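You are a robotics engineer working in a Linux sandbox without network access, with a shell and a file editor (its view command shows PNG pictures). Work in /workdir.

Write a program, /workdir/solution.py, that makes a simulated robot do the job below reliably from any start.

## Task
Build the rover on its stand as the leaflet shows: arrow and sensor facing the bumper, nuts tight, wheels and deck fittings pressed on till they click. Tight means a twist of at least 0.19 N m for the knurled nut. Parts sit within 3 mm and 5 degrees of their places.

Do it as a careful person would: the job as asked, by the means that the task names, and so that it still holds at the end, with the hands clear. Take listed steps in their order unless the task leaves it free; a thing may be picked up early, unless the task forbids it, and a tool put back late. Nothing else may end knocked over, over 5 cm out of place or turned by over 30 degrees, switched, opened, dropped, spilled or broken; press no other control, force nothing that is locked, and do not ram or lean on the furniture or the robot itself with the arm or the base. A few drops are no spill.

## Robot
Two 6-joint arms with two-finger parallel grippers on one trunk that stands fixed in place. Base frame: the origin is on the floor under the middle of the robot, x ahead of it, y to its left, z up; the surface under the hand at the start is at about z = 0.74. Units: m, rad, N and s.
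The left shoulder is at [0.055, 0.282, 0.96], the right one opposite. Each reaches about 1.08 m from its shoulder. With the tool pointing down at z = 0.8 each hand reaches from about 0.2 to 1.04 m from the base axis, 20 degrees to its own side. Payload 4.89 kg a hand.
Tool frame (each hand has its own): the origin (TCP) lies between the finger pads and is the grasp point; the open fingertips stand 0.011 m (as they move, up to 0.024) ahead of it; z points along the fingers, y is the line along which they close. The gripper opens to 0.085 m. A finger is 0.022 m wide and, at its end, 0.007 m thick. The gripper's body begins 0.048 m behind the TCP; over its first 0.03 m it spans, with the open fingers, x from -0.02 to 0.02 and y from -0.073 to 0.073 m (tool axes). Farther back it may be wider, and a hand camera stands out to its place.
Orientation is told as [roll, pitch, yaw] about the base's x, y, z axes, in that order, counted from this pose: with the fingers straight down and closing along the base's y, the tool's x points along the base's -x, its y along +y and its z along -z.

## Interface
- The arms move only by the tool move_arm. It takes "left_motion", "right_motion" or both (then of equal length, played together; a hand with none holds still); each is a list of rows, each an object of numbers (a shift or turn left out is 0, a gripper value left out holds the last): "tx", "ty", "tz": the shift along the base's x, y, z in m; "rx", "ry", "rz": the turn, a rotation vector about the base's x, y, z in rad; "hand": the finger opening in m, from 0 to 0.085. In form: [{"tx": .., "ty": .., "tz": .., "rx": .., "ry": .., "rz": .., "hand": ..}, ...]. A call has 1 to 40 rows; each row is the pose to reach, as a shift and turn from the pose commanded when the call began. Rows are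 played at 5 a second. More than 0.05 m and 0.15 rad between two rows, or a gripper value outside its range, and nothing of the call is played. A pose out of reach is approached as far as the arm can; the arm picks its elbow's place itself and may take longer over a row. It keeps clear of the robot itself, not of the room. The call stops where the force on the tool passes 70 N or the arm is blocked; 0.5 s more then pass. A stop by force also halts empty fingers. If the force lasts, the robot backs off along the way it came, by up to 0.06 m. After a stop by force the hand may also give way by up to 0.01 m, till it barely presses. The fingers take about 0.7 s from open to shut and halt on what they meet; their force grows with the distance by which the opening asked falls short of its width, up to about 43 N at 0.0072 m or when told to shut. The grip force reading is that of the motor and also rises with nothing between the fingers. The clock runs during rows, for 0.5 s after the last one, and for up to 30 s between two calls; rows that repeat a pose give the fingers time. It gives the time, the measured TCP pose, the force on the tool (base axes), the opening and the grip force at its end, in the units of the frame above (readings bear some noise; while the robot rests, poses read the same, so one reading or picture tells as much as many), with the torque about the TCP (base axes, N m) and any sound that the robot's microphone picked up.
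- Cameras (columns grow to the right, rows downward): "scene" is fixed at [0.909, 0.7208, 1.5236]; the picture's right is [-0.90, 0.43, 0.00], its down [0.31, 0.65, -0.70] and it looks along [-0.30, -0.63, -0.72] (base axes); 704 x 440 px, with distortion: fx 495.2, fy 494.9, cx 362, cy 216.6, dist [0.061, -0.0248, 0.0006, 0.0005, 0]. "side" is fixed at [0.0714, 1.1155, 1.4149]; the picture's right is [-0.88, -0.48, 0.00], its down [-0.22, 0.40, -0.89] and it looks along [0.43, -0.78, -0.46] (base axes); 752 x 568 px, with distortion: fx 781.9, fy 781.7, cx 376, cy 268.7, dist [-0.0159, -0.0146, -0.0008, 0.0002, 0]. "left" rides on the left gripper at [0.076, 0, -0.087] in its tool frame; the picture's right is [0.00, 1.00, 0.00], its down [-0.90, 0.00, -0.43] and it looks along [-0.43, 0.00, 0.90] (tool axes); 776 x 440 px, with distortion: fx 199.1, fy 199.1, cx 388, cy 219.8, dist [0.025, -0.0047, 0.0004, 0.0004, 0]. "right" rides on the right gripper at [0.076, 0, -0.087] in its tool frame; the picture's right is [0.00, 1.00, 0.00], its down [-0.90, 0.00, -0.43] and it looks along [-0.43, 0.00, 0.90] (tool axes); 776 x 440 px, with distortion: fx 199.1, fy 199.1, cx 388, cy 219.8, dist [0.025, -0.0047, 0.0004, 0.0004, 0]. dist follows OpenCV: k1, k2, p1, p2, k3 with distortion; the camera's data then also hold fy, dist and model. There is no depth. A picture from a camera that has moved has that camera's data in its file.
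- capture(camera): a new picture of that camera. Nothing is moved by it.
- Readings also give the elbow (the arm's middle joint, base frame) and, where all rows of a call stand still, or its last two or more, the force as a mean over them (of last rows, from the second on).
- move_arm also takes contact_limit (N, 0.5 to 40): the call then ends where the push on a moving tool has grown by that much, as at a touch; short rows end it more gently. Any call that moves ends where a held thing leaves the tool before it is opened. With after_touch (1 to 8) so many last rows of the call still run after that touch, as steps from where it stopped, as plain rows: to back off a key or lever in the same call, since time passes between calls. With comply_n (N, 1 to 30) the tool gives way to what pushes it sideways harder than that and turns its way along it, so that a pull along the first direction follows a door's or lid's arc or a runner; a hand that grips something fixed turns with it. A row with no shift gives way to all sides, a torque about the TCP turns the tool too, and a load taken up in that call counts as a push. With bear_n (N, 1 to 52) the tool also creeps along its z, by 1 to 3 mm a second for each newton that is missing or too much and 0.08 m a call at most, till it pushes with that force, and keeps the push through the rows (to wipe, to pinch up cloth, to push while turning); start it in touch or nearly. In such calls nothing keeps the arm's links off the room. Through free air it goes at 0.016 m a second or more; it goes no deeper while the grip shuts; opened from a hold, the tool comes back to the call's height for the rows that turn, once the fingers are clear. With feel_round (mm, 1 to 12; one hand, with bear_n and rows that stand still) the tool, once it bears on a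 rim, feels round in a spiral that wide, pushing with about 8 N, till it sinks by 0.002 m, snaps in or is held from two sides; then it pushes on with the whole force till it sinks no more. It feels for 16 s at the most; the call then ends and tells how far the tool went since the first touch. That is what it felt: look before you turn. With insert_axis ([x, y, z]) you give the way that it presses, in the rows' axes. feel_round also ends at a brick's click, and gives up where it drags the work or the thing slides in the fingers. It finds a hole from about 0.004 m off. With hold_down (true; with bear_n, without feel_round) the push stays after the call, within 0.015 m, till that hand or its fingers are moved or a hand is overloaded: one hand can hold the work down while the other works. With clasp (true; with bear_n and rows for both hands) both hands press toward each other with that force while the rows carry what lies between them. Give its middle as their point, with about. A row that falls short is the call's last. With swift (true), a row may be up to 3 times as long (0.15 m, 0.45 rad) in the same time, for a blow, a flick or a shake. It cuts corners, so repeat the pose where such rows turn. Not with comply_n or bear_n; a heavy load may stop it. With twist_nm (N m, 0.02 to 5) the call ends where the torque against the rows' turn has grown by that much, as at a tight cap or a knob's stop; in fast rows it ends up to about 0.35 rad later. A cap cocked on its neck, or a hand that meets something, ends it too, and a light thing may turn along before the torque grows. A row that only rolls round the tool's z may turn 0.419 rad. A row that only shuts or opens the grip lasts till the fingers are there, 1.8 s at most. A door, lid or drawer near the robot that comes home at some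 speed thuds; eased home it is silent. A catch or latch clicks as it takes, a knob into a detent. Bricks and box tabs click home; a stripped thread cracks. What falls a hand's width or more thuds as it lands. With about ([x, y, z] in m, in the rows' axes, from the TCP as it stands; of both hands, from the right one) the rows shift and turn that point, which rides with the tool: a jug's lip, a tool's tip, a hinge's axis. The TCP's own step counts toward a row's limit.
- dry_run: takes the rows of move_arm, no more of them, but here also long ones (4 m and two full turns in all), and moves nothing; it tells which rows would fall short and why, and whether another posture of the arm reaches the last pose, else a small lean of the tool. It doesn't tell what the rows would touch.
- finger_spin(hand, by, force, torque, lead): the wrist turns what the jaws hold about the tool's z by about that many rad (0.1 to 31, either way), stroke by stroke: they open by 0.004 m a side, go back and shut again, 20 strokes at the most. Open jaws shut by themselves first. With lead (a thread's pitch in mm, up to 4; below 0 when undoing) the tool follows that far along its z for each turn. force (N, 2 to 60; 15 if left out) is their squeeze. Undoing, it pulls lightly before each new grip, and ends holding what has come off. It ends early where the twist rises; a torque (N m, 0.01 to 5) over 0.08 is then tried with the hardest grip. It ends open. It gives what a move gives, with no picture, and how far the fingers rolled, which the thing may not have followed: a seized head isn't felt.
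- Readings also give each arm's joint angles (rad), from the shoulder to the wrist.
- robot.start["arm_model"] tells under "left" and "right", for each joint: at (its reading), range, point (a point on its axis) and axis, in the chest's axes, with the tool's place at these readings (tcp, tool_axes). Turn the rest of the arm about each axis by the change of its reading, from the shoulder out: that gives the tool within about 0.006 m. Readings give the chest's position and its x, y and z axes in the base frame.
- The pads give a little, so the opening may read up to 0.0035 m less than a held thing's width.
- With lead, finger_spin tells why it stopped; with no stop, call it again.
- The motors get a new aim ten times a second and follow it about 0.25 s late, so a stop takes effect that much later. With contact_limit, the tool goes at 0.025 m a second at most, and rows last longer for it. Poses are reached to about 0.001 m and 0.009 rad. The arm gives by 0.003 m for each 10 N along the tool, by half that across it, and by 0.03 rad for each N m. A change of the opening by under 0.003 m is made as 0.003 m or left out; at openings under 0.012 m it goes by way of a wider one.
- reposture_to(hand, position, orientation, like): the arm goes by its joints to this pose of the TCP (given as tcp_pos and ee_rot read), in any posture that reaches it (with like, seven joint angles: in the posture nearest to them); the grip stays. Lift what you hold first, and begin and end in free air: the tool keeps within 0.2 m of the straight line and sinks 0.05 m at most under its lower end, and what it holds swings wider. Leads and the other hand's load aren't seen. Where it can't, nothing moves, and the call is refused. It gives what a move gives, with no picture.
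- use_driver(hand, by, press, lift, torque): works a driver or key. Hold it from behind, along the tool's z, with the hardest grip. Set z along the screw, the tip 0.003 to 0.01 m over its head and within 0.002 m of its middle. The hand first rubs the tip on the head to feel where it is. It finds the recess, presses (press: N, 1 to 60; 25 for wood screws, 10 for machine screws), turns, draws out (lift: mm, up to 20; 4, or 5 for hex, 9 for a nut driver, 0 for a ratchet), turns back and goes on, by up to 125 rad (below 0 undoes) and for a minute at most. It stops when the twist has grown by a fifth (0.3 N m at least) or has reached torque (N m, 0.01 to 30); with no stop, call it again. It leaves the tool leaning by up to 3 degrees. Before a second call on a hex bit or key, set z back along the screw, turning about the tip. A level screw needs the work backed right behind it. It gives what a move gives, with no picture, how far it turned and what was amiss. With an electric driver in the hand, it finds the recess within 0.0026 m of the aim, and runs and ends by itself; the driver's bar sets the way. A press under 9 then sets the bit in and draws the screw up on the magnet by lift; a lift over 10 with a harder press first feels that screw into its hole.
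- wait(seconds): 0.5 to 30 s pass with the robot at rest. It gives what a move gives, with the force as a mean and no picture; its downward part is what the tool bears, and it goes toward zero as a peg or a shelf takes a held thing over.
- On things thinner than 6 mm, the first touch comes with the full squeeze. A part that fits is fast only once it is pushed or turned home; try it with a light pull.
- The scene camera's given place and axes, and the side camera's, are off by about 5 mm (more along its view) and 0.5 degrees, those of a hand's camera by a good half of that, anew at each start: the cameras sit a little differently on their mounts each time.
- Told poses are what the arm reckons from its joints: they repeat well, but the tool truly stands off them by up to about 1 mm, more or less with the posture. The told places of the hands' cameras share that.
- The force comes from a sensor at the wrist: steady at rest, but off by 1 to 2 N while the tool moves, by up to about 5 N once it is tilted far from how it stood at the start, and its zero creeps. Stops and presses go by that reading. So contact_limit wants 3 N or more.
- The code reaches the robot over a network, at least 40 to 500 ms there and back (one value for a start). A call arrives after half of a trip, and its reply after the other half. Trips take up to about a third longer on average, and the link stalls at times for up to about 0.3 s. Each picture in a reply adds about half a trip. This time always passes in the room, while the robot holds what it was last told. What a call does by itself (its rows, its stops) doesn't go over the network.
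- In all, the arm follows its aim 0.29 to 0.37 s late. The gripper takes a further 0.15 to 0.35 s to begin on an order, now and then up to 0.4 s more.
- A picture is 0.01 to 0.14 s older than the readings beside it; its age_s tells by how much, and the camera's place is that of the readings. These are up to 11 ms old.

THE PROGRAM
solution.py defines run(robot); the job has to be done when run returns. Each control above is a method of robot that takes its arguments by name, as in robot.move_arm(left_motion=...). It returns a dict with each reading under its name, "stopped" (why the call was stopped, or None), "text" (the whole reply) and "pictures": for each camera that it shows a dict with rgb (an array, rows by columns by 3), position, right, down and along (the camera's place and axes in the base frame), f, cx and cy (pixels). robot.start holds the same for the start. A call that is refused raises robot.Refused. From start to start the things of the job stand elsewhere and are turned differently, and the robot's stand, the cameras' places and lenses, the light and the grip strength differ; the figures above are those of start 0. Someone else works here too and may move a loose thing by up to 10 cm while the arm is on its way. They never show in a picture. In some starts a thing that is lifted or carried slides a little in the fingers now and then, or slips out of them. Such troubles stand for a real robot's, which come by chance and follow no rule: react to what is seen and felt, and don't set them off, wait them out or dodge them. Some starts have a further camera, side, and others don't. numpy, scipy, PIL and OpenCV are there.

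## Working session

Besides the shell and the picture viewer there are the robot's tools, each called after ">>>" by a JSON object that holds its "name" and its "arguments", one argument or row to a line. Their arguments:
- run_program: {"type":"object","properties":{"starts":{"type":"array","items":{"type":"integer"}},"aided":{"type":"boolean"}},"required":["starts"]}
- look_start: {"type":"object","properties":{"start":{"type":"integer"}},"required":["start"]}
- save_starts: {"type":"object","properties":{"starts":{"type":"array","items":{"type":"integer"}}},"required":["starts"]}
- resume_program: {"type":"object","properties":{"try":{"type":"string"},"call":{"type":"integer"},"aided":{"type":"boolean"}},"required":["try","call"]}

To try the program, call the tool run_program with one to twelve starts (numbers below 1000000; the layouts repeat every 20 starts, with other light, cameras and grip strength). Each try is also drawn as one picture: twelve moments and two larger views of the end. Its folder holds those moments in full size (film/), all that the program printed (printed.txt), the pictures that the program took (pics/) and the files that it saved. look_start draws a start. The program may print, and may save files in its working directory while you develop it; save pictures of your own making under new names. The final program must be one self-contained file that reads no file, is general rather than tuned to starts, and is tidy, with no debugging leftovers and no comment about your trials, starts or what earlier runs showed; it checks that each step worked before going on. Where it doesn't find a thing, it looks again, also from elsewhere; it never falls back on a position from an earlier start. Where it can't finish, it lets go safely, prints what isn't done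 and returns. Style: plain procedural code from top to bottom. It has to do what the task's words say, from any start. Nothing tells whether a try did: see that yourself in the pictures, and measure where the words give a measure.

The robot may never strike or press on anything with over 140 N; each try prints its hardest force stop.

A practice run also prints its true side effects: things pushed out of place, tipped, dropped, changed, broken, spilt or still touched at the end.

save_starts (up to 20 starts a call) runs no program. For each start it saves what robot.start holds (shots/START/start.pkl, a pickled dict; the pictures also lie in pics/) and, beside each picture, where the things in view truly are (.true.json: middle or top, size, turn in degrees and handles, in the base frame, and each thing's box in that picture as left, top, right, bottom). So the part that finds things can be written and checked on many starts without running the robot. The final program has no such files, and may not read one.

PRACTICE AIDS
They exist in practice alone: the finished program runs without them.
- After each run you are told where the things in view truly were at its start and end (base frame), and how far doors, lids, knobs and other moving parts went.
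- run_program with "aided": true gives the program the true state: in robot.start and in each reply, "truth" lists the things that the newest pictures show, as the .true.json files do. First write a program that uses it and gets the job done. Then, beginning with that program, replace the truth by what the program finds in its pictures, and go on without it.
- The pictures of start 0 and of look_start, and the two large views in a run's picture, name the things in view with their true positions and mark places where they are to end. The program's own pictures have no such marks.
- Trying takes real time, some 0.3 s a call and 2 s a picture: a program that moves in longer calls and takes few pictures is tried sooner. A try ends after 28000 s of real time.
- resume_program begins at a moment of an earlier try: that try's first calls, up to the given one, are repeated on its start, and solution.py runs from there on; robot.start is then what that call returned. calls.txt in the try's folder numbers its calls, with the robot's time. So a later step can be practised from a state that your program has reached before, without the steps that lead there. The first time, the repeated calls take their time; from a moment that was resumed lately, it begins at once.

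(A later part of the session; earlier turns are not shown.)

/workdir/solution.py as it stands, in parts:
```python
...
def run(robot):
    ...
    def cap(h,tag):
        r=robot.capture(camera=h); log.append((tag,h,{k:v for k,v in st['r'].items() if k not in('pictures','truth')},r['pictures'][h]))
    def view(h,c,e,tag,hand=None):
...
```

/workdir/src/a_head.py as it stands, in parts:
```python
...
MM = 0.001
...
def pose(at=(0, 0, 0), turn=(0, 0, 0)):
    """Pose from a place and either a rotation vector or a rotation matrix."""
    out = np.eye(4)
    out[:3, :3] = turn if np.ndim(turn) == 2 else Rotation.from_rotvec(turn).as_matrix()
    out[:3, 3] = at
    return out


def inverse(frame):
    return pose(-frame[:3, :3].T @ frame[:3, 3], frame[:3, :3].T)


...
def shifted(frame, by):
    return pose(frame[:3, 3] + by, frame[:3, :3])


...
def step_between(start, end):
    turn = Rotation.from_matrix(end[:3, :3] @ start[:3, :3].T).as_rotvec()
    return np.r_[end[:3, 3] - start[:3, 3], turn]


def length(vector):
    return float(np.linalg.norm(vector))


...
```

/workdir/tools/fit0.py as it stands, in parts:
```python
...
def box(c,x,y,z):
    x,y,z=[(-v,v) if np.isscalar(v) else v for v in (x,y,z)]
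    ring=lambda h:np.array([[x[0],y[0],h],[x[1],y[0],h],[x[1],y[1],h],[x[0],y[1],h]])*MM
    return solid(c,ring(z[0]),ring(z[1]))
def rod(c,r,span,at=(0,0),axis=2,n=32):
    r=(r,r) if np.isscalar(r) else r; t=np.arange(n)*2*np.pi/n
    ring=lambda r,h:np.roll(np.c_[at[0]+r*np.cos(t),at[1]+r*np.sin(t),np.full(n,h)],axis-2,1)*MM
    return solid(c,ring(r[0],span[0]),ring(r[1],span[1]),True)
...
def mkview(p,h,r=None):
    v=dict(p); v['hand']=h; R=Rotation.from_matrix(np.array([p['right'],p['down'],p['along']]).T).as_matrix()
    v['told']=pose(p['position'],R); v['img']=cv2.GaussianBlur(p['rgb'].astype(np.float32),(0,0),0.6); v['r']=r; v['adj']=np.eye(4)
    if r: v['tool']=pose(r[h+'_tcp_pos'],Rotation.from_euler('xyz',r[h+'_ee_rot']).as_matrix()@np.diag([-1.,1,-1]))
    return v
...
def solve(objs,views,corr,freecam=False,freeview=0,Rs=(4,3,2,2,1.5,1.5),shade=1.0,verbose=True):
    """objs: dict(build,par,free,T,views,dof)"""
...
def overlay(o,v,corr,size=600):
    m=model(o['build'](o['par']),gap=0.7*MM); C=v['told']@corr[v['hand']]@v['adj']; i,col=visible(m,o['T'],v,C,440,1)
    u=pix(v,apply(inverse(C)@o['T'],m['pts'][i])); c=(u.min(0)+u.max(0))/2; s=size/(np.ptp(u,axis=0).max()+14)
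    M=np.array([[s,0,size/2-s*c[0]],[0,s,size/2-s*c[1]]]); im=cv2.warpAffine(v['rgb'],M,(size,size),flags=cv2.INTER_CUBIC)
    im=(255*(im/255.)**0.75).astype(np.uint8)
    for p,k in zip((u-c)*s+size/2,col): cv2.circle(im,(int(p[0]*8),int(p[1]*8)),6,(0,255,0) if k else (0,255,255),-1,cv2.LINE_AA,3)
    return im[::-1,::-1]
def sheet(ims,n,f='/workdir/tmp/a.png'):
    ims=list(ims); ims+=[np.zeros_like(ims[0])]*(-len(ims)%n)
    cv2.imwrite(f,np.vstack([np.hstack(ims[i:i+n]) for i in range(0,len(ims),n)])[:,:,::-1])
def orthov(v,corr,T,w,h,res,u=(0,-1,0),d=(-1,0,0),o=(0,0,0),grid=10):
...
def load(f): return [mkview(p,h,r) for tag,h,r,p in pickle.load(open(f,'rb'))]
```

View /workdir/tmp/a.png

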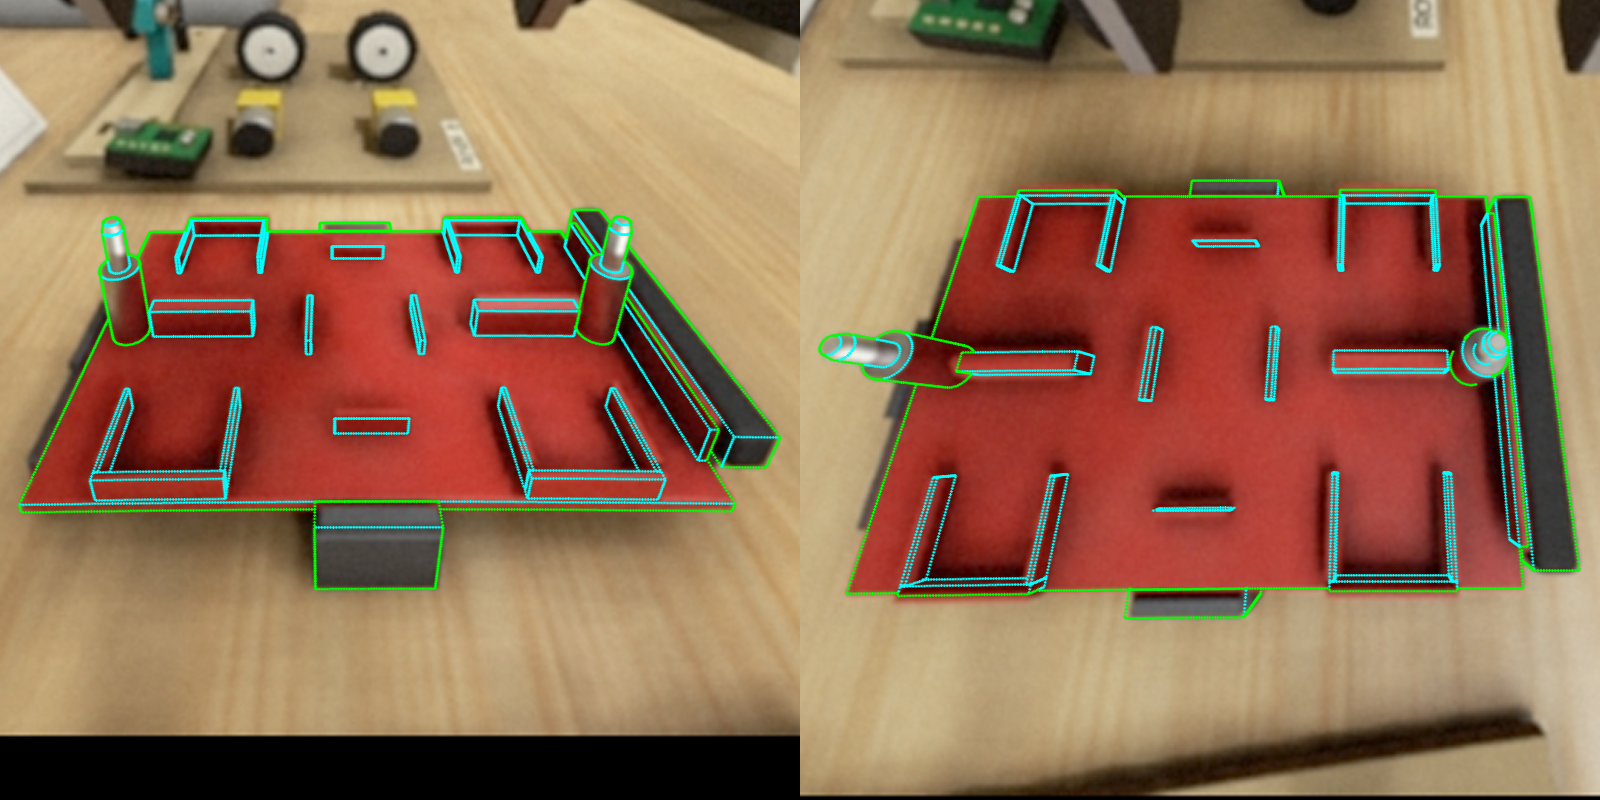

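```bash
cd /workdir; cat > tmp/m3.py <<'E'
exec(open('/workdir/tools/fit0.py').read())
V=load('runs/004_start6/log.pkl'); corr,TD,TC,_,_=pickle.load(open('tmp/c2.pkl','rb'))
rz=lambda d:Rotation.from_euler('z',d,degrees=True).as_matrix()
def motor(p): # y axis outward, origin at gearbox outer face
    return [box('yellow',p['h'],(-p['g'],0),p['h']),rod('steel',p['r'],(-p['c'],-p['g']),axis=1),rod('black',p['r2'],(-p['e'],-p['c']),axis=1),rod('brass',p['rb'],(0,p['b']),axis=1),rod('steel',p['rs'],(p['b'],p['s']),axis=1),rod('steel',(p['rs'],p['rt']),(p['s'],p['t']),axis=1)]
pm=dict(h=13,g=20,r=12.2,c=44,r2=12,e=48,rb=4,b=6,rs=2.5,s=17,rt=1.2,t=20)
def wheel(p):
    return [rod('black',p['R'],(-p['w'],p['w']),axis=1,n=48),rod('white',p['r'],(-p['wh'],p['wh']),axis=1),rod('blue',p['rc'],(0,p['wc']),axis=1),rod('black',p['rh'],(-p['wh']-.03,0),axis=1)]
pw=dict(R=28,w=9,r=19,wh=9.5,rc=8,wc=10.5,rh=2.7)
def battery(p): return [box('blue',p['a'],p['b'],p['c'])]
pb=dict(a=16,b=35,c=12.5)
objs=[dict(build=motor,par=pm,T=pose((.6,.29,.762),rz(5))@pose((0,.014,0)),views=range(27,39),dof=[1,1,1,0,0,1]),
 dict(build=wheel,par=pw,T=pose((.589,.388,.777),rz(6)),views=range(27,45),dof=[1,1,1,0,0,1]),
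 dict(build=battery,par=pb,T=pose((.572,.49,.761),rz(27)),views=range(33,45),dof=[1,1,1,0,0,1])]
for o in objs: o['free']=[]
solve(objs,V,corr,Rs=(6,4,3),shade=0.3)
def sensor(p): # faces -x
    return [box('teal',p['a'],p['a2'],(0,p['z0'])),box('teal',(-p['f'],p['b']),p['w'],(p['z0'],p['z1']))]+[rod(c,r,(-e,0),(s*p['ey'],p['ez']),axis=0) for s in(1,-1) for c,r,e in(('steel',p['er'],p['e']),('black',p['ei'],p['e']+.03))]
ps=dict(a=7,a2=7,z0=43,z1=65,f=7,b=8,w=23,ey=12.5,ez=54,er=8,e=15,ei=6)
def antenna(p): return [rod('black',p['r'],(0,p['z0'])),rod('black',(p['r1'],p['r2']),(p['z0'],p['z1']))]
pa=dict(r=6.5,z0=25,r1=4,r2=3,z1=79)
def nut(p): return [rod('brass',p['r'],(-p['h'],p['h'])),rod('black',p['ri'],(-p['h']-.03,p['h']+.03))]
pn=dict(r=12.5,h=7.5,ri=3)
def tray(p): return [box('card',p['a'],p['b'],(-p['t'],0)),box('pale',(p['x0'],p['x1']),(p['y0'],p['y1']),(0,p['h']))]
pt=dict(a=125,b=150,t=8.5,x0=78,x1=122,y0=-133,y1=137,h=10)
O=[dict(build=motor,par=pm,T=pose((.705,-.041,.762),rz(180))@pose((0,.014,0)),views=range(45,58),dof=[1,1,1,0,0,1]),
 dict(build=wheel,par=pw,T=pose((.706,-.14,.777),rz(180)),views=range(45,66),dof=[1,1,1,0,0,1]),
 dict(build=wheel,par=pw,T=pose((.619,-.14,.777),rz(180)),views=range(45,70),dof=[1,1,1,0,0,1]),
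 dict(build=nut,par=pn,T=pose((.698,-.193,.756)),views=range(62,70),dof=[1,1,1,0,0,0]),
 dict(build=sensor,par=ps,T=pose((.790,-.123,.759)),views=range(45,54),dof=[1,1,1,0,0,1]),
 dict(build=antenna,par=pa,T=pose((.788,-.19,.759)),views=range(45,66),dof=[1,1,1,0,0,0])]
for o in O: o['free']=[]
solve(O,V,corr,True,Rs=(8,8,6,4,3),shade=0.3)
objs+=O
for o in objs: o['free']=list(o['par'])
solve(objs[:3],V,corr,Rs=(4,3,3,2,2),shade=0.3)
for o in objs[3:6]: o['free']=[]
solve(O,V,corr,True,Rs=(4,3,3,2,2),shade=0.3)
pickle.dump((corr,[(o['T'],o['par']) for o in objs]),open('tmp/c3.pkl','wb'))
sheet([overlay(objs[k],V[i],corr,380) for k,i in ((0,28),(0,27),(1,28),(1,35),(2,41),(6,63),(7,48),(7,49),(7,52),(8,49))],5)
sheet([np.hstack([orthov(V[46],corr,pose((.69,-.135,.7585)),340,280,0.5),orthov(V[54],corr,pose((.756,.001,.769)),70*1.75,70,0.125)])],1,'tmp/b.png')
E
time python3 tmp/m3.py
```

```text
n 10156 w 0.34 rms 0.575 
motor [598.32 303.53 761.85] [-0.   -0.    5.51] {}
wheel [588.47 387.91 776.87] [-0.   -0.    6.03] {}
battery [571.83 489.85 759.72] [-0.    0.   26.94] {}
n 14528 w 0.35 rms 0.541 {'left': array([-0.39, -0.5 , -6.96, -7.69, -1.91,  1.52]), 'right': array([ 0.81,  1.11, -1.25,  1.21, -0.76,  1.53])}
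motor [705.27 -55.2  760.9 ] [   0.      0.   -179.75] {}
wheel [ 705.95 -140.56  775.75] [  -0.      0.   -179.82] {}
wheel [ 619.3  -140.04  775.67] [  -0.     -0.   -179.95] {}
nut [ 698.22 -193.67  754.71] [ 0. -0.  0.] {}
sensor [ 789.14 -123.6   756.86] [ 0.    0.   -0.11] {}
antenna [ 788.21 -190.82  756.81] [-0. -0.  0.] {}
n 10224 w 0.4 rms 0.325 
motor [598.13 303.43 761.91] [ 0.   -0.    5.89] {'h': 12.5, 'g': 21.1, 'r': 12.8, 'c': 43.6, 'r2': 12.4, 'e': 47.3, 'rb': 4.0, 'b': 7.2, 'rs': 2.0, 's': 16.9, 'rt': 0.7, 't': 20.6}
wheel [588.37 387.85 776.86] [-0.   -0.    5.84] {'R': 27.6, 'w': 8.5, 'r': 19.0, 'wh': 8.9, 'rc': 8.6, 'wc': 10.2, 'rh': 2.7}
battery [571.53 489.96 759.86] [-0.    0.   26.81] {'a': 15.4, 'b': 34.3, 'c': 12.6}
n 14660 w 0.39 rms 0.317 {'left': array([-0.39, -0.5 , -6.96, -7.69, -1.91,  1.52]), 'right': array([ 0.98,  1.2 , -1.15,  1.19, -1.19,  0.96])}
motor [705.44 -55.2  760.79] [   0.      0.   -179.89] {}
wheel [ 706.02 -140.49  775.62] [  -0.      0.   -179.91] {}
wheel [ 619.44 -140.28  775.73] [  -0.     -0.   -179.99] {}
nut [ 698.19 -193.71  755.24] [ 0. -0.  0.] {'r': 12.4, 'h': 7.1, 'ri': 3.2}
sensor [ 788.2  -123.68  757.23] [0.   0.   0.02] {'a': 7.7, 'a2': 7.6, 'z0': 42.5, 'z1': 64.6, 'f': 5.8, 'b': 8.7, 'w': 22.5, 'ey': 12.0, 'ez': 53.6, 'er': 8.0, 'e': 13.9, 'ei': 6.3}
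antenna [ 788.23 -190.73  757.62] [-0. -0.  0.] {'r': 6.3, 'z0': 23.9, 'r1': 3.8, 'r2': 2.6, 'z1': 78.0}
real	0m6.908s
user	0m6.612s
sys	0m0.584s
```

View /workdir/tmp/a.png

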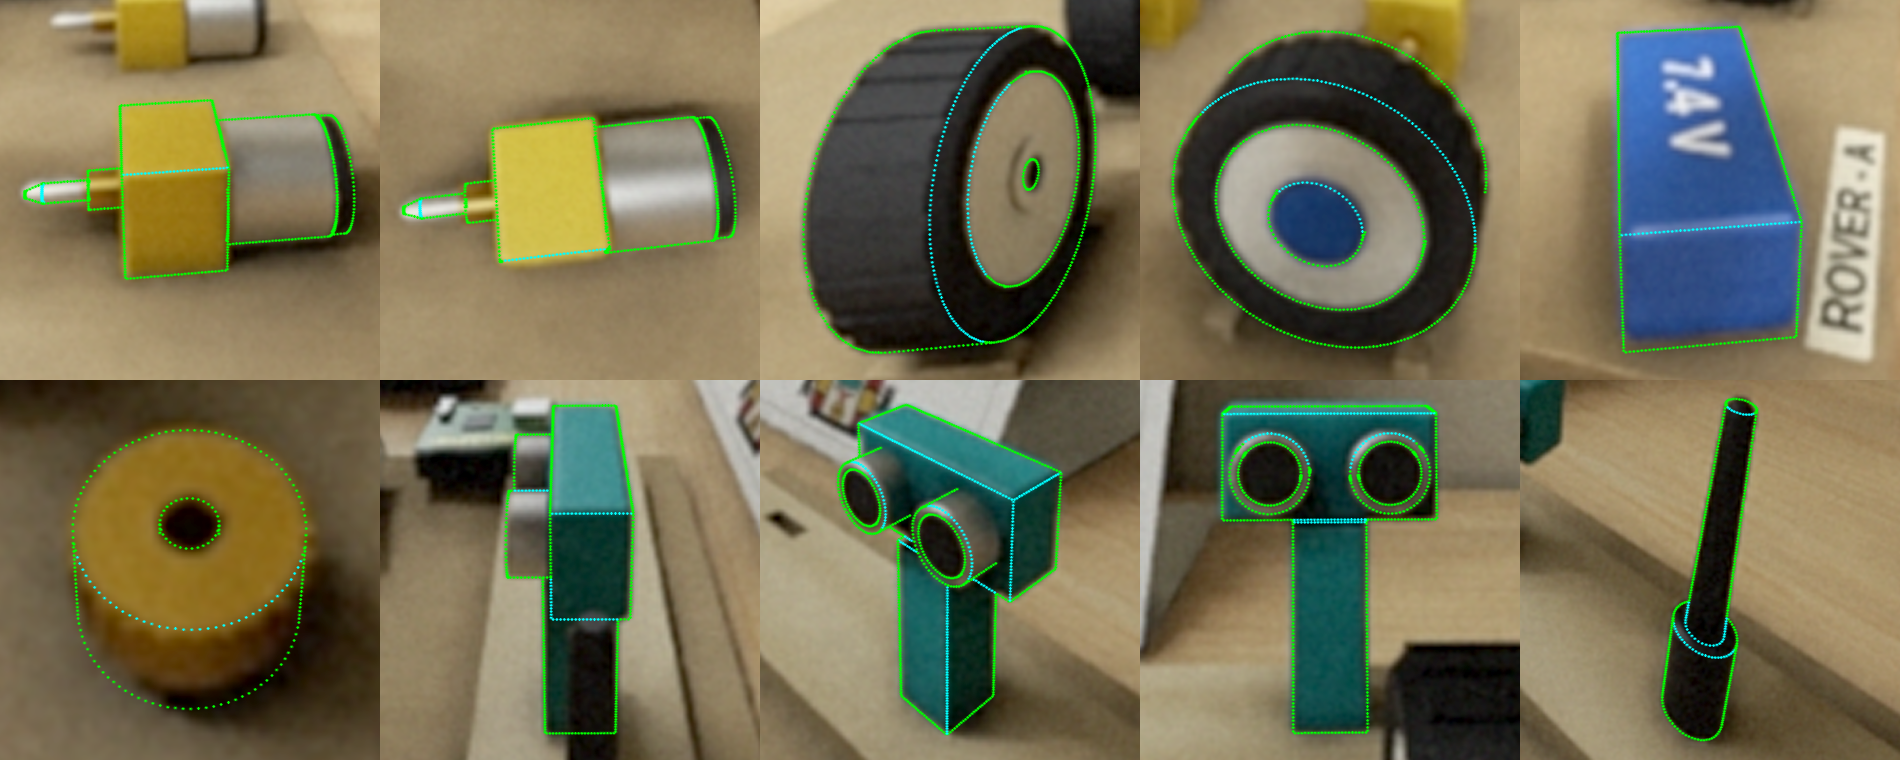

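View /workdir/tmp/b.png

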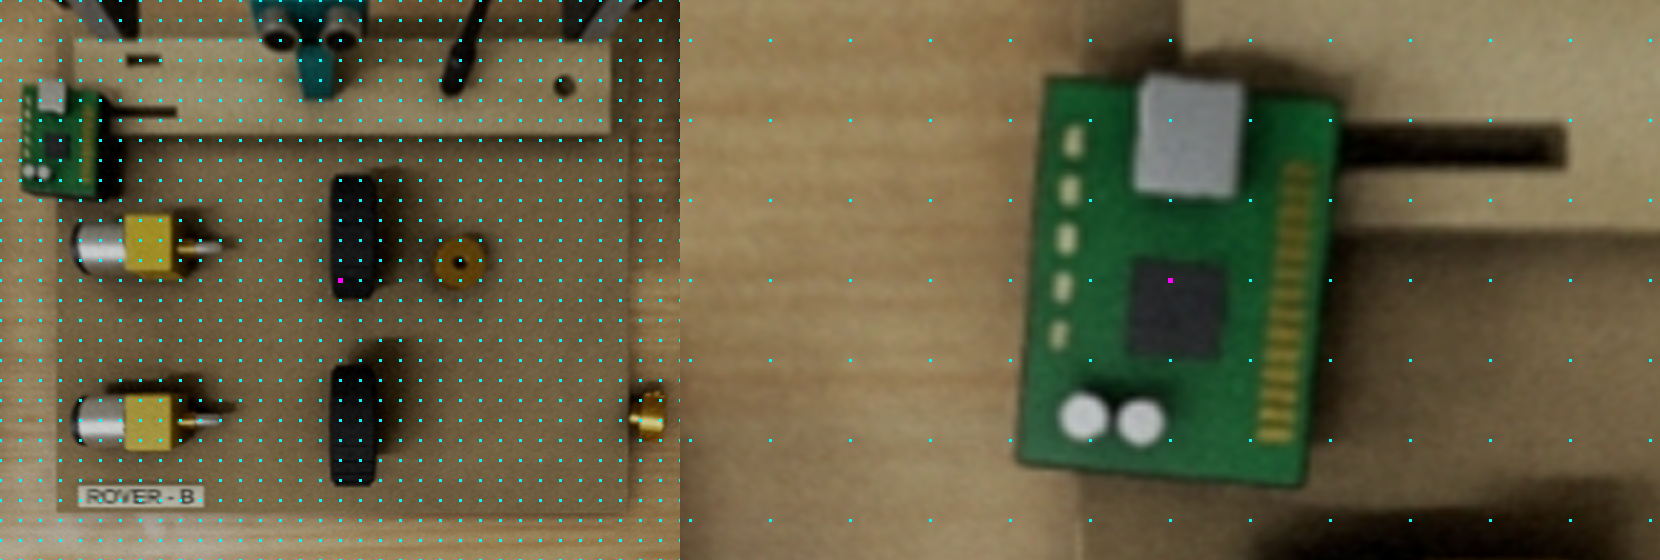

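```bash
cd /workdir; cat > tmp/m4.py <<'E'
exec(open('/workdir/tools/fit0.py').read())
V=load('runs/004_start6/log.pkl'); corr,_=pickle.load(open('tmp/c3.pkl','rb'))
for h in ('left','right'):
    vs=[v for v in V if v['hand']==h]
    A=np.vstack([np.c_[v['tool'][:3,:3],np.eye(3)] for v in vs]); b=np.concatenate([v['told'][:3,3]-v['tool'][:3,3] for v in vs])*1000
    x=np.linalg.lstsq(A,b,rcond=None)[0]; print(h,x,(A@x-b).reshape(-1,3).std(0))
st=pickle.load(open('shots/6/start.pkl','rb'))
def fk(am,q):
    T=pose(am['tcp'],np.array(am['tool_axes']).T)
    for j in range(6,-1,-1):
        if j==2: continue
        R=pose(turn=np.array(am['axis'][j])*(q[j]-am['at'][j])); p=np.array(am['point'][j]); T=pose(p)@R@pose(-p)@T
    return shifted(T,(0,0,0.96))
for h in ('left','right'):
    e=np.array([step_between(v['tool'],fk(st['arm_model'][h],v['r'][h+'_joint angles'])) for v in V if v['hand']==h])*1000
    print(h,'fk err',e.mean(0),e.std(0))
    am=st['arm_model'][h]; print(am['at'],st[h+'_joint angles'],am['tcp'],st[h+'_tcp_pos'], (inverse(fk(am,am['at']))@mkview(st['pictures'][h],h)['told'])[:3,3]*1000)
for s in range(6):
  st=pickle.load(open(f'shots/{s}/start.pkl','rb'))
  print([ (inverse(fk(st['arm_model'][h],st['arm_model'][h]['at']))@mkview(st['pictures'][h],h)['told'])[:3,3]*1000 for h in ('left','right')])
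print([V[i]['r']['left_opening'] for i in range(9,15)])
sheet([(255*(V[i]['rgb'][200:440,238:538]/255.)**0.6).astype(np.uint8).repeat(2,0).repeat(2,1) for i in (14,11,13)],3)
E
python3 tmp/m4.py
```

```text
left [ 76.27   0.05 -86.84  -0.68  -0.24  -0.16] [0.19 0.2  0.2 ]
right [ 76.39   0.   -86.75   0.18  -0.94  -1.43] [0.2  0.18 0.22]
left fk err [ 0.06 -0.03 -0.04  0.06 -0.01 -0.24] [0.29 0.39 0.36 0.8  0.84 1.02]
[-0.08552, 0.25534, 0.0, 1.44112, 1.69611, 1.5708, -0.08535] [-0.086, 0.255, 0.0, 1.442, 1.696, 1.571, -0.086] [0.6654, 0.3374, 0.12] [0.6654, 0.3375, 1.08] [ 77.03  -0.38 -86.78]
right fk err [-0.02  0.01 -0.04  0.01  0.34 -0.24] [0.4  0.49 0.45 0.77 1.02 1.  ]
[0.18623, 0.04032, 0.0, 1.76383, 1.8045, 1.57097, 0.18588] [0.187, 0.04, 0.0, 1.765, 1.805, 1.571, 0.187] [0.5251, -0.1961, 0.092] [0.5253, -0.1961, 1.052] [ 76.17  -0.89 -85.42]
[array([ 75.57,   0.21, -86.72]), array([ 76.46,   0.65, -85.64])]
[array([ 75.63,   0.66, -86.87]), array([ 76.99,   0.8 , -85.21])]
[array([ 77.1 ,  -0.31, -86.9 ]), array([ 76.01,  -0.99, -85.19])]
[array([ 76.01,   0.83, -86.59]), array([ 76.99,   1.1 , -85.51])]
[array([ 76.86,  -0.67, -86.94]), array([ 75.89,  -0.57, -85.31])]
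[array([ 77.32,   0.15, -86.68]), array([ 76.27,  -0.86, -85.23])]
[0.0852, 0.0603, 0.0405, 0.0204, 0.0, 0.0852]
```

View /workdir/tmp/a.png

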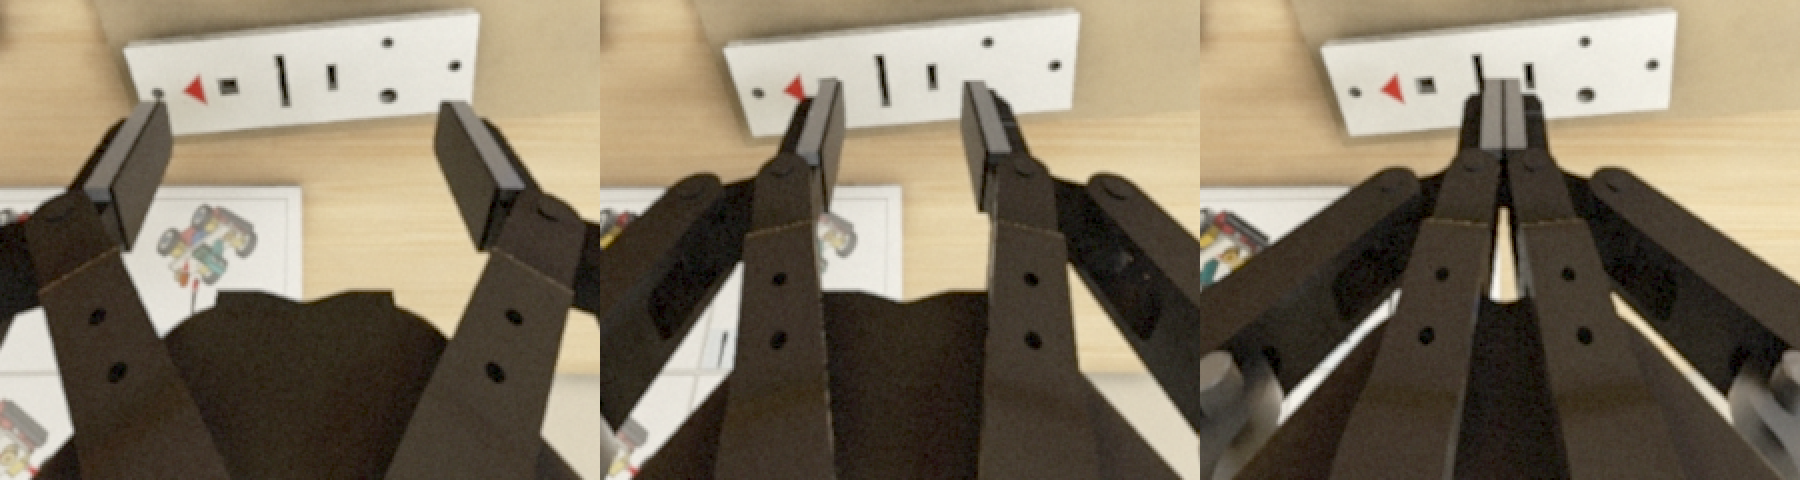

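```bash
cd /workdir; cat > tools/xlib.py <<'E'
import pickle,time
np.set_printoptions(suppress=True,linewidth=200,precision=2)
DOWN=np.diag([-1.,1,-1]); MOUNT=pose((0.0763,0,-0.0868),np.array([[0,1,0],[-0.9028,0,-0.4301],[-0.4301,0,0.9028]]).T)
S={}; LOG=[]
def rz(d): return Rotation.from_euler('z',d,degrees=True).as_matrix()
def rx(d): return Rotation.from_euler('x',d,degrees=True).as_matrix()
def ry(d): return Rotation.from_euler('y',d,degrees=True).as_matrix()
def read(h): return pose(S['r'][h+'_tcp_pos'],Rotation.from_euler('xyz',S['r'][h+'_ee_rot']).as_matrix()@DOWN)
def cap(h,tag=''):
    p=S['robot'].capture(camera=h)['pictures'][h]; LOG.append((tag,h,{k:v for k,v in S['r'].items() if k not in('pictures','truth')},p))
    S[h]=pose(p['position'],Rotation.from_matrix(np.array([p['right'],p['down'],p['along']]).T).as_matrix())@inverse(MOUNT)
    S['b'+h]=S[h][:3,3]-read(h)[:3,3]; return S[h]
def init(robot):
    S['robot']=robot; S['r']=robot.wait(seconds=0.5)
    for h in('left','right'): cap(h)
def go(h,T,w=None,row=0.045,hold=0,**kw):
    d=step_between(S[h],T); n=min(40-hold,int(max(length(d[:3])/row,length(d[3:])/0.14))+1)
    rows=[dict(zip(['tx','ty','tz','rx','ry','rz'],map(float,d*min(i+1,n)/n))) for i in range(n+hold)]
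    if w is not None: rows[0]['hand']=w
    S['r']=S['robot'].move_arm(**{h+'_motion':rows},**kw)
    act=shifted(read(h),S['b'+h]); S[h]=act if kw or S['r']['stopped'] else T
    if kw or S['r']['stopped'] or length(act[:3,3]-T[:3,3])>0.002: say(h,str(kw),T)
def say(h,tag,T=None):
    r=S['r']; act=shifted(read(h),S['b'+h])
    std=('t:','left_','right_','chest','left joints','right joints')
    print(tag,'t',r['t'],'at',act[:3,3]*1000,'' if T is None else step_between(T,act)*1000,'F',r[h+'_force'],'M',r[h+'_wrist_torque'],'w',r[h+'_opening'],r[h+'_grip_force'],'|',' '.join(l for l in r['text'].split('\n') if not l.startswith(std)))
def grip(h,w,tag=''):
    S['r']=S['robot'].move_arm(**{h+'_motion':[{'hand':w}]})
    if tag: say(h,tag)
def up(T,d): return shifted(T,(0,0,d*MM))
def top(at,yaw=0): return pose(np.array(at)*MM,rz(yaw)@DOWN)
def aim(h,t,d,tilt,yaw,tag=''):
    R=rz(yaw)@ry(-tilt)@DOWN; go(h,pose(np.array(t)*MM-R@[-0.1,0,1]*d*MM-R@MOUNT[:3,3],R)); cap(h,tag)
def tip(w): return 11+np.sqrt(57.5**2-(w/2-5.5)**2)-44
def save(): pickle.dump(LOG,open('log.pkl','wb'))
def truth(*names):
    r=S['robot'].capture(camera='scene')
    for t in r['truth']:
        if t['name'] in names: print('  T',t['name'],t['centre'],t['yaw'],t['tilt'])
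E
cat > tmp/x1.py <<'E'
def pickplace(h,G,P,w0,w1,tag,z=900,f=5):
    go(h,up(G,z-G[2,3]*1000),w0); go(h,up(G,20)); cap(h); go(h,G); grip(h,0,tag+' grip'); go(h,up(G,z-G[2,3]*1000)); cap(h,tag)
    go(h,up(P,z-P[2,3]*1000)); go(h,up(P,22)); cap(h,tag); go(h,up(P,-3),row=0.0015,contact_limit=f); cap(h,tag)
    grip(h,w1); go(h,up(S[h],z-S[h][2,3]*1000))
def run(robot):
    init(robot); h='left'
    go('right',top((500,-400,1050)))
    T=top((600,300,1000)); go(h,T); print(step_between(T,cap(h))*1000)
    for d in [(0.2,0,0)]*4+[(0,0.3,0)]*3+[(0,0,-0.3)]*3+[(0,0,-20),(0,0,-20),(0,0,40),(0.5,0.5,0)]:
        a=S[h]; b=read(h); go(h,shifted(a,np.array(d)*MM)); print(d,step_between(a,cap(h))*1000,step_between(b,read(h))[:3]*1000)
    go('right',pose((0.55,-0.13,1.0),rz(90)@ry(-90)@DOWN)); 
    go(h,top((550,40,900),90)); cap(h)
    for w in (0.085,0.04,0.0): grip(h,w); cap('right','gripper')
    go(h,top((550,60,900),0),0.085); cap(h); cap('right','gripper')
    go('right',top((500,-400,1050)))
    C=np.array([649.5,140,765])
    for k,m in enumerate(((598.1,303.4),(682.6,312.3))):
        c=np.r_[m,762]+rz(6)@[0,-10.5,0]
        pickplace(h,top(c+[0,0,-3+24],6-90),top(C+[(-53.5,53.5)[k],42,10+24],-90),0.045,0.036,'motor')
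    pickplace(h,top((571.5,490,760.5-5+tip(70)),26.8),top(C+[0,0,7.5+tip(70)],0),0.085,0.085,'battery')
    go(h,top((500,400,1000)))
    h='right'; CR=C+[0.8,-0.7,-1.2]
    for k,m in enumerate(((620.3,-55.3),(705.4,-55.2))):
        pickplace(h,top(np.r_[m,760.8]+[0,10.5,21],90),top(CR+[(-53.5,53.5)[k],-42,10+24],90),0.045,0.036,'motor')
    go(h,top((500,-300,1000))); h='left'
    aim(h,C,180,0,0,'motors'); truth('gear motor','battery pack')
    go(h,top((650,300,1000)))
    pickplace(h,top((753.5,355.2,765.8-11+tip(56)),96),top(C+[0,0,35-11+tip(56)],0),0.075,0.075,'deck')
    aim(h,C,200,30,0,'deck'); truth('gear motor','battery pack','top deck')
    go(h,top((500,400,1000)))
    save()
E
cat > tools/x.sh <<'E'
cat /workdir/src/a_head.py /workdir/tools/xlib.py $1 > /workdir/solution.py
E
sh tools/x.sh tmp/x1.py
```

```text
(no output)
```

>>> {"name": "run_program", "arguments": {
  "starts": [6],
  "aided": true
}}

```text
start 6: the program ran to its end; ended at 158 s after 141 calls; force stops 0; side effects: none; picture: runs/005_start6/film.png
truly, at the start (base frame, m): gear motor middle [0.6, 0.29, 0.762], turned -85.0 degrees; gear motor middle [0.685, 0.299, 0.762], turned -85.0 degrees; gear motor middle [0.62, -0.041, 0.762], turned -90.0 degrees; gear motor middle [0.705, -0.041, 0.762], turned -90.0 degrees; battery pack middle [0.572, 0.49, 0.761], turned 117.0 degrees; top deck middle [0.754, 0.355, 0.762], turned 6.0 degrees; rover wheel middle [0.589, 0.388, 0.777], turned -174.0 degrees; rover wheel middle [0.674, 0.397, 0.777], turned -174.0 degrees; rover wheel middle [0.619, -0.14, 0.777], turned 0.0 degrees; rover wheel middle [0.706, -0.14, 0.777], turned 180.0 degrees; knurled nut middle [0.698, -0.193, 0.756], turned 118.0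 degrees; knurled nut middle [0.621, -0.294, 0.751], turned 48.0 degrees; controller board middle [0.756, 0.001, 0.763], turned 175.0 degrees; range sensor middle [0.786, -0.123, 0.787], turned -90.0 degrees; stub antenna middle [0.788, -0.19, 0.794], turned -90.0 degrees; signal beacon middle [0.861, -0.286, 0.749], turned -17.0 degrees
truly, at the end (base frame, m): gear motor middle [0.598, 0.179, 0.779], turned -91.0 degrees; gear motor middle [0.704, 0.179, 0.779], turned -91.0 degrees; gear motor middle [0.597, 0.102, 0.779], turned -89.0 degrees; gear motor middle [0.704, 0.102, 0.779], turned -89.0 degrees; battery pack middle [0.65, 0.14, 0.778], turned 90.0 degrees; top deck middle [0.651, 0.14, 0.796], turned -90.0 degrees; rover wheel middle [0.589, 0.388, 0.777], turned -174.0 degrees; rover wheel middle [0.674, 0.397, 0.777], turned -174.0 degrees; rover wheel middle [0.619, -0.14, 0.777], turned 0.0 degrees; rover wheel middle [0.706, -0.14, 0.777], turned 180.0 degrees; knurled nut middle [0.698, -0.193, 0.756], turned 119.0 degrees; knurled nut middle [0.621, -0.294, 0.751], turned 48.0 degrees; controller board middle [0.756, 0.001, 0.763], turned 175.0 degrees; range sensor middle [0.785, -0.123, 0.787], turned -90.0 degrees; stub antenna middle [0.788, -0.19, 0.794], turned -90.0 degrees; signal beacon middle [0.861, -0.286, 0.749], turned -17.0 degrees
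.01, 0.02, 0.03] w 0.0261 33.6 | 
{'contact_limit': 5} t 66.3 at [702.67 182.02 800.36] [-0.33  0.02  4.36 -3.   -0.    1.8 ] F [0.5, -0.1, 1.3] M [0.02, 0.08, 0.02] w 0.0261 33.8 | stopped in row 17 (left hand): the force on the tool changed by as much as was asked; the commanded pose now lies on the row's line, as far along as the tool got
battery grip t 76.6 at [572.06 489.86 771.88]  F [-0.3, -0.4, 0.4] M [0.04, 0.03, 0.02] w 0.0699 33.4 | 
{'contact_limit': 5} t 87.1 at [649.72 140.04 790.3 ] [ 0.22  0.04  4.45  0.    0.   -4.  ] F [-0.1, -0.1, 0.8] M [0.04, -0.01, 0.02] w 0.0699 33.6 | stopped in row 18 (left hand): the force on the tool changed by as much as was asked; the commanded pose now lies on the row's line, as far along as the tool got
motor grip t 101.1 at [620.18 -44.76 782.42]  F [0.4, -0.8, 0.4] M [0.01, 0.06, 0.02] w 0.0261 33.5 | 
{'contact_limit': 5} t 109.0 at [597.04  97.48 799.45] [ 0.24  0.18  4.65 -2.    2.   -0.8 ] F [0.5, -0.2, 1.4] M [0.07, 0.02, 0.02] w 0.0261 34.1 | stopped in row 17 (right hand): the force on the tool changed by as much as was asked; the commanded pose now lies on the row's line, as far along as the tool got
motor grip t 117.3 at [705.03 -45.06 782.54]  F [0.5, 0.0, 0.1] M [0.0, 0.1, 0.03] w 0.0261 33.9 | 
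{'contact_limit': 5} t 125.2 at [703.89  97.78 799.4 ] [ 0.09  0.48  4.6   0.01  3.   -3.8 ] F [0.1, 0.0, 0.7] M [0.06, 0.07, 0.02] w 0.0261 33.4 | stopped in row 17 (right hand): the force on the tool changed by as much as was asked; the commanded pose now lies on the row's line, as far along as the tool got
  T gear motor [0.597, 0.179, 0.779] -91.0 90
  T gear motor [0.704, 0.179, 0.779] -91.0 90
  T gear motor [0.597, 0.102, 0.779] -89.0 90
  T gear motor [0.704, 0.102, 0.779] -90.0 90
  T battery pack [0.65, 0.14, 0.778] 90.0 0
deck grip t 142.7 at [753.82 355.12 774.35]  F [-0.2, -0.1, 0.0] M [0.0, -0.02, 0.03] w 0.0561 33.1 | 
{'contact_limit': 5} t 151.7 at [650.1  139.83 813.91] [ 0.6  -0.17  8.   -3.01 -2.99 -4.  ] F [0.0, 0.6, 0.9] M [-0.05, -0.06, 0.03] w 0.0561 33.3 | stopped in row 15 (left hand): the force on the tool changed by as much as was asked; the commanded pose now lies on the row's line, as far along as the tool got
  T gear motor [0.598, 0.179, 0.779] -91.0 90
  T gear motor [0.704, 0.179, 0.779] -91.0 90
  T gear motor [0.597, 0.102, 0.779] -89.0 90
  T gear motor [0.704, 0.102, 0.779] -89.0 90
  T battery pack [0.65, 0.14, 0.778] 90.0 0
  T top deck [0.651, 0.14, 0.796] -90.0 0
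```

```bash
cd /workdir; head -19 runs/005_start6/printed.txt | cut -c1-170; cat > tmp/m5.py <<'E'
exec(open('/workdir/tools/fit0.py').read())
import pickle
L=pickle.load(open('runs/005_start6/log.pkl','rb')); V=load('runs/005_start6/log.pkl'); corr,_=pickle.load(open('tmp/c3.pkl','rb'))
MOUNT=pose((0.0763,0,-0.0868),np.array([[0,1,0],[-0.9028,0,-0.4301],[-0.4301,0,0.9028]]).T)
g=[i for i,l in enumerate(L) if l[0]=='gripper']; print(g)
ims=[]
for k,i in enumerate(g):
    T=V[g[0]-1 if k<3 else i-1]['told']@inverse(MOUNT)
    im=orthov(V[i],corr,T,170 if k<3 else 230,230,0.4,(0,1,0) if k<3 else (1,0,0),(0,0,1),(0,0,-80))
    ims.append((255*(im/255.)**0.55).astype(np.uint8))
sheet([np.hstack(ims)],1)
print((inverse(T)@V[i]['told'])[:3,3])
E
python3 tmp/m5.py
```

```text
[-0.04  0.43  0.34  2.2  -1.81  0.5 ]
(0.2, 0, 0) [ 0.    0.02 -0.39 -0.8   1.14 -0.18] [ 0.  -0.1 -0.2]
(0.2, 0, 0) [ 0.  0.  0. -0. -0.  0.] [0. 0. 0.]
(0.2, 0, 0) [ 0.  0.  0. -0. -0.  0.] [0. 0. 0.]
(0.2, 0, 0) [ 1.28 -0.69  0.28 -0.21  0.22  0.43] [ 1.5 -0.6  0. ]
(0, 0.3, 0) [-0.46  0.89  0.03 -0.09 -0.45 -0.02] [-0.5  1.2 -0.1]
(0, 0.3, 0) [-0.01 -0.09 -0.11  0.12  0.09 -0.02] [ 0.  -0.1  0. ]
(0, 0.3, 0) [0. 0. 0. 0. 0. 0.] [0. 0. 0.]
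(0, 0, -0.3) [0. 0. 0. 0. 0. 0.] [0. 0. 0.]
(0, 0, -0.3) [ 0.    0.    0.    0.07  0.   -0.05] [-0.1  0.   0. ]
(0, 0, -0.3) [ 0.21 -0.   -1.19  0.   -0.09 -0.05] [ 0.2  0.  -0.8]
(0, 0, -20) [  0.25   0.1  -19.74   0.07   0.54  -0.07] [ -0.1  -0.3 -19.6]
(0, 0, -20) [ -0.06  -0.02 -20.47  -0.07  -0.4   -0.14] [  0.3   0.2 -19.8]
(0, 0, 40) [-0.42  0.32 40.37  0.14 -0.94  0.14] [-0.3  0.3 39.5]
(0.5, 0.5, 0) [ 0.82  0.5  -0.07 -0.02  0.89 -0.  ] [ 0.7  0.2 -0.1]
motor grip t 42.7 at [598.39 292.79 782.77]  F [0.1, 0.0, 0.4] M [0.0, -0.03, 0.03] w 0.0261 33.5 | 
{'contact_limit': 5} t 50.5 at [596.89 181.73 799.34] [ 0.89 -0.27  3.34 -0.   -4.   -2.2 ] F [0.0, 0.1, 0.8] M [-0.02, 0.02, 0.04] w 0.0261 34.2 | stopped in row 17 (lef
motor grip t 58.5 at [683.29 301.38 783.27]  F [0.3, 0.0, 0.9] M [0.01, 0.02, 0.03] w 0.0261 33.6 | 
{'contact_limit': 5} t 66.3 at [702.67 182.02 800.36] [-0.33  0.02  4.36 -3.   -0.    1.8 ] F [0.5, -0.1, 1.3] M [0.02, 0.08, 0.02] w 0.0261 33.8 | stopped in row 17 (lef
[18, 19, 20, 22]
[-0.   -0.28 -0.03]
```

View /workdir/tmp/a.png

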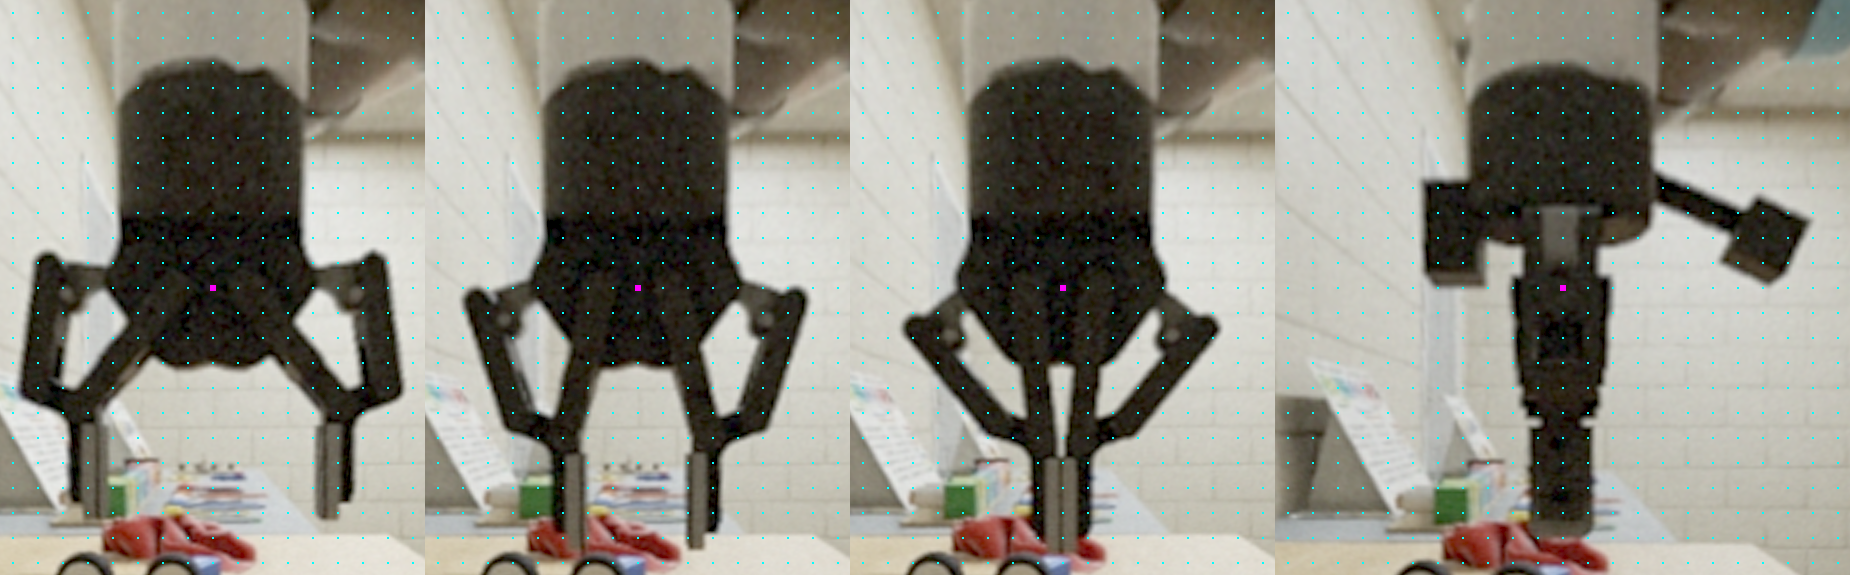

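```bash
cd /workdir; tail -3 runs/005_start6/calls.txt; cat > tmp/x2.py <<'E'
def run(robot):
    init(robot); h='right'; C=np.array([649.5,140,765]); CR=C+[0.8,-0.7,-1.2]
    G=top((698.2,-193.7,747.7+2.5+24),90)
    go(h,up(G,120),0.045); go(h,up(G,20)); cap(h); go(h,G); grip(h,0,'nut grip'); go(h,up(G,120)); cap(h,'nut')
    P=top(CR+[-78,0,35+2.5+24],0)
    go(h,up(P,60)); cap(h,'nut')
    go('left',pose((0.56,0.27,0.86),rz(-90)@ry(-65)@DOWN)); cap('left','nut')
    go(h,up(P,16)); cap(h,'nut'); cap('left','nut'); go(h,up(P,0),row=0.001,contact_limit=4); cap(h,'nut'); truth('knurled nut'); cap('left','nut')
    for k in range(8):
        S['r']=robot.finger_spin(hand=h,by=6.28 if k<3 else 20,force=15,torque=0.25,lead=1.0); say(h,'spin'); truth('knurled nut')
        if k==0: print(S['r'].keys())
        if 'tight' in S['r']['text'] or 'twist' in S['r']['text']: break
    cap('left','nut'); cap(h,'nut'); save()
E
sh tools/x.sh tmp/x2.py
```

```text
139 155.6 s capture
140 155.7 s capture
141 157.8 s move_arm
```

>>> {"name": "resume_program", "arguments": {
  "try": "005_start6",
  "call": 141,
  "aided": true
}}

```text
start 6: the program ran to its end; ended at 352 s after 33 calls; force stops 0; side effects: none; picture: runs/006_start6/film.png
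truly, at the start (base frame, m): gear motor middle [0.6, 0.29, 0.762], turned -85.0 degrees; gear motor middle [0.685, 0.299, 0.762], turned -85.0 degrees; gear motor middle [0.62, -0.041, 0.762], turned -90.0 degrees; gear motor middle [0.705, -0.041, 0.762], turned -90.0 degrees; battery pack middle [0.572, 0.49, 0.761], turned 117.0 degrees; top deck middle [0.754, 0.355, 0.762], turned 6.0 degrees; rover wheel middle [0.589, 0.388, 0.777], turned -174.0 degrees; rover wheel middle [0.674, 0.397, 0.777], turned -174.0 degrees; rover wheel middle [0.619, -0.14, 0.777], turned 0.0 degrees; rover wheel middle [0.706, -0.14, 0.777], turned 180.0 degrees; knurled nut middle [0.698, -0.193, 0.756], turned 118.0 degrees; knurled nut middle [0.621, -0.294, 0.751], turned 48.0 degrees; controller board middle [0.756, 0.001, 0.763], turned 175.0 degrees; range sensor middle [0.786, -0.123, 0.787], turned -90.0 degrees; stub antenna middle [0.788, -0.19, 0.794], turned -90.0 degrees; signal beacon middle [0.861, -0.286, 0.749], turned -17.0 degrees
truly, at the end (base frame, m): gear motor middle [0.596, 0.179, 0.779], turned -92.0 degrees; gear motor middle [0.702, 0.18, 0.779], turned -92.0 degrees; gear motor middle [0.597, 0.101, 0.779], turned -87.0 degrees; gear motor middle [0.703, 0.103, 0.779], turned -87.0 degrees; battery pack middle [0.65, 0.141, 0.778], turned 90.0 degrees; top deck middle [0.65, 0.14, 0.796], turned -90.0 degrees; rover wheel middle [0.589, 0.388, 0.777], turned -174.0 degrees; rover wheel middle [0.674, 0.397, 0.777], turned -174.0 degrees; rover wheel middle [0.619, -0.14, 0.777], turned 0.0 degrees; rover wheel middle [0.706, -0.14, 0.777], turned 180.0 degrees; knurled nut middle [0.571, 0.14, 0.808], turned -5.0 degrees; knurled nut middle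 [0.621, -0.294, 0.751], turned 48.0 degrees; controller board middle [0.756, 0.001, 0.763], turned 175.0 degrees; range sensor middle [0.785, -0.123, 0.787], turned -90.0 degrees; stub antenna middle [0.788, -0.19, 0.794], turned -90.0 degrees; signal beacon middle [0.861, -0.286, 0.749], turned -17.0 degrees
nut grip t 165.8 at [ 697.58 -194.42  774.19]  F [0.7, -0.2, 0.2] M [0.03, 0.12, 0.03] w 0.0231 33.7 | 
{'contact_limit': 4} t 178.5 at [572.13 138.68 831.51] [-0.17 -0.62  6.21 -1.99  5.   -3.99] F [0.9, 0.3, 0.6] M [-0.06, 0.12, 0.04] w 0.0231 34.0 | stopped in row 14 (right hand): the force on the tool changed by as much as was asked; the commanded pose now lies on the row's line, as far along as the tool got
  T knurled nut [0.572, 0.14, 0.814] 21.0 0
  T knurled nut [0.621, -0.294, 0.751] 48.0 54
spin t 207.2 at [572.09 138.31 830.63]  F [0.7, -0.5, 0.1] M [0.07, 0.11, 0.02] w 0.0351 0.1 | fingers rolled: 6.283 strokes: 4
  T knurled nut [0.571, 0.139, 0.813] 21.0 0
  T knurled nut [0.621, -0.294, 0.751] 48.0 54
dict_keys(['stopped', 'text', 't', 'left_tcp_pos', 'left_ee_rot', 'left_force', 'left_mean force', 'left_wrist_torque', 'left_opening', 'left_grip_force', 'left_joint angles', 'left_elbow', 'right_tcp_pos', 'right_ee_rot', 'right_force', 'right_mean force', 'right_wrist_torque', 'right_opening', 'right_grip_force', 'right_joint angles', 'right_elbow', 'chest position', 'chest axes', 'fingers rolled', 'strokes', 'truth', 'pictures'])
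spin t 236.0 at [572.29 138.31 829.83]  F [0.7, 0.3, 0.1] M [-0.03, 0.11, 0.02] w 0.0351 0.0 | fingers rolled: 6.283 strokes: 4
  T knurled nut [0.571, 0.139, 0.812] 22.0 0
  T knurled nut [0.621, -0.294, 0.751] 48.0 54
spin t 265.2 at [572.29 139.01 829.13]  F [0.6, -0.4, 0.1] M [0.06, 0.1, 0.01] w 0.0351 0.0 | fingers rolled: 6.283 strokes: 4
  T knurled nut [0.571, 0.139, 0.811] 23.0 0
  T knurled nut [0.621, -0.294, 0.751] 48.0 54
spin t 328.7 at [571.99 138.51 825.73]  F [0.8, -0.4, 0.1] M [0.08, 0.14, 0.02] w 0.0351 0.1 | fingers rolled: 17.628 strokes: 7
  T knurled nut [0.572, 0.14, 0.808] 92.0 0
  T knurled nut [0.621, -0.294, 0.751] 48.0 54
spin t 352.2 at [572.39 138.71 825.03]  F [0.6, -0.3, 0.0] M [0.04, 0.09, 0.01] w 0.0351 0.0 | fingers rolled: 1.449 strokes: 3 stopped: the twist at the wrist rose to the torque asked for
  T knurled nut [0.571, 0.14, 0.808] -5.0 0
  T knurled nut [0.621, -0.294, 0.751] 48.0 54
```

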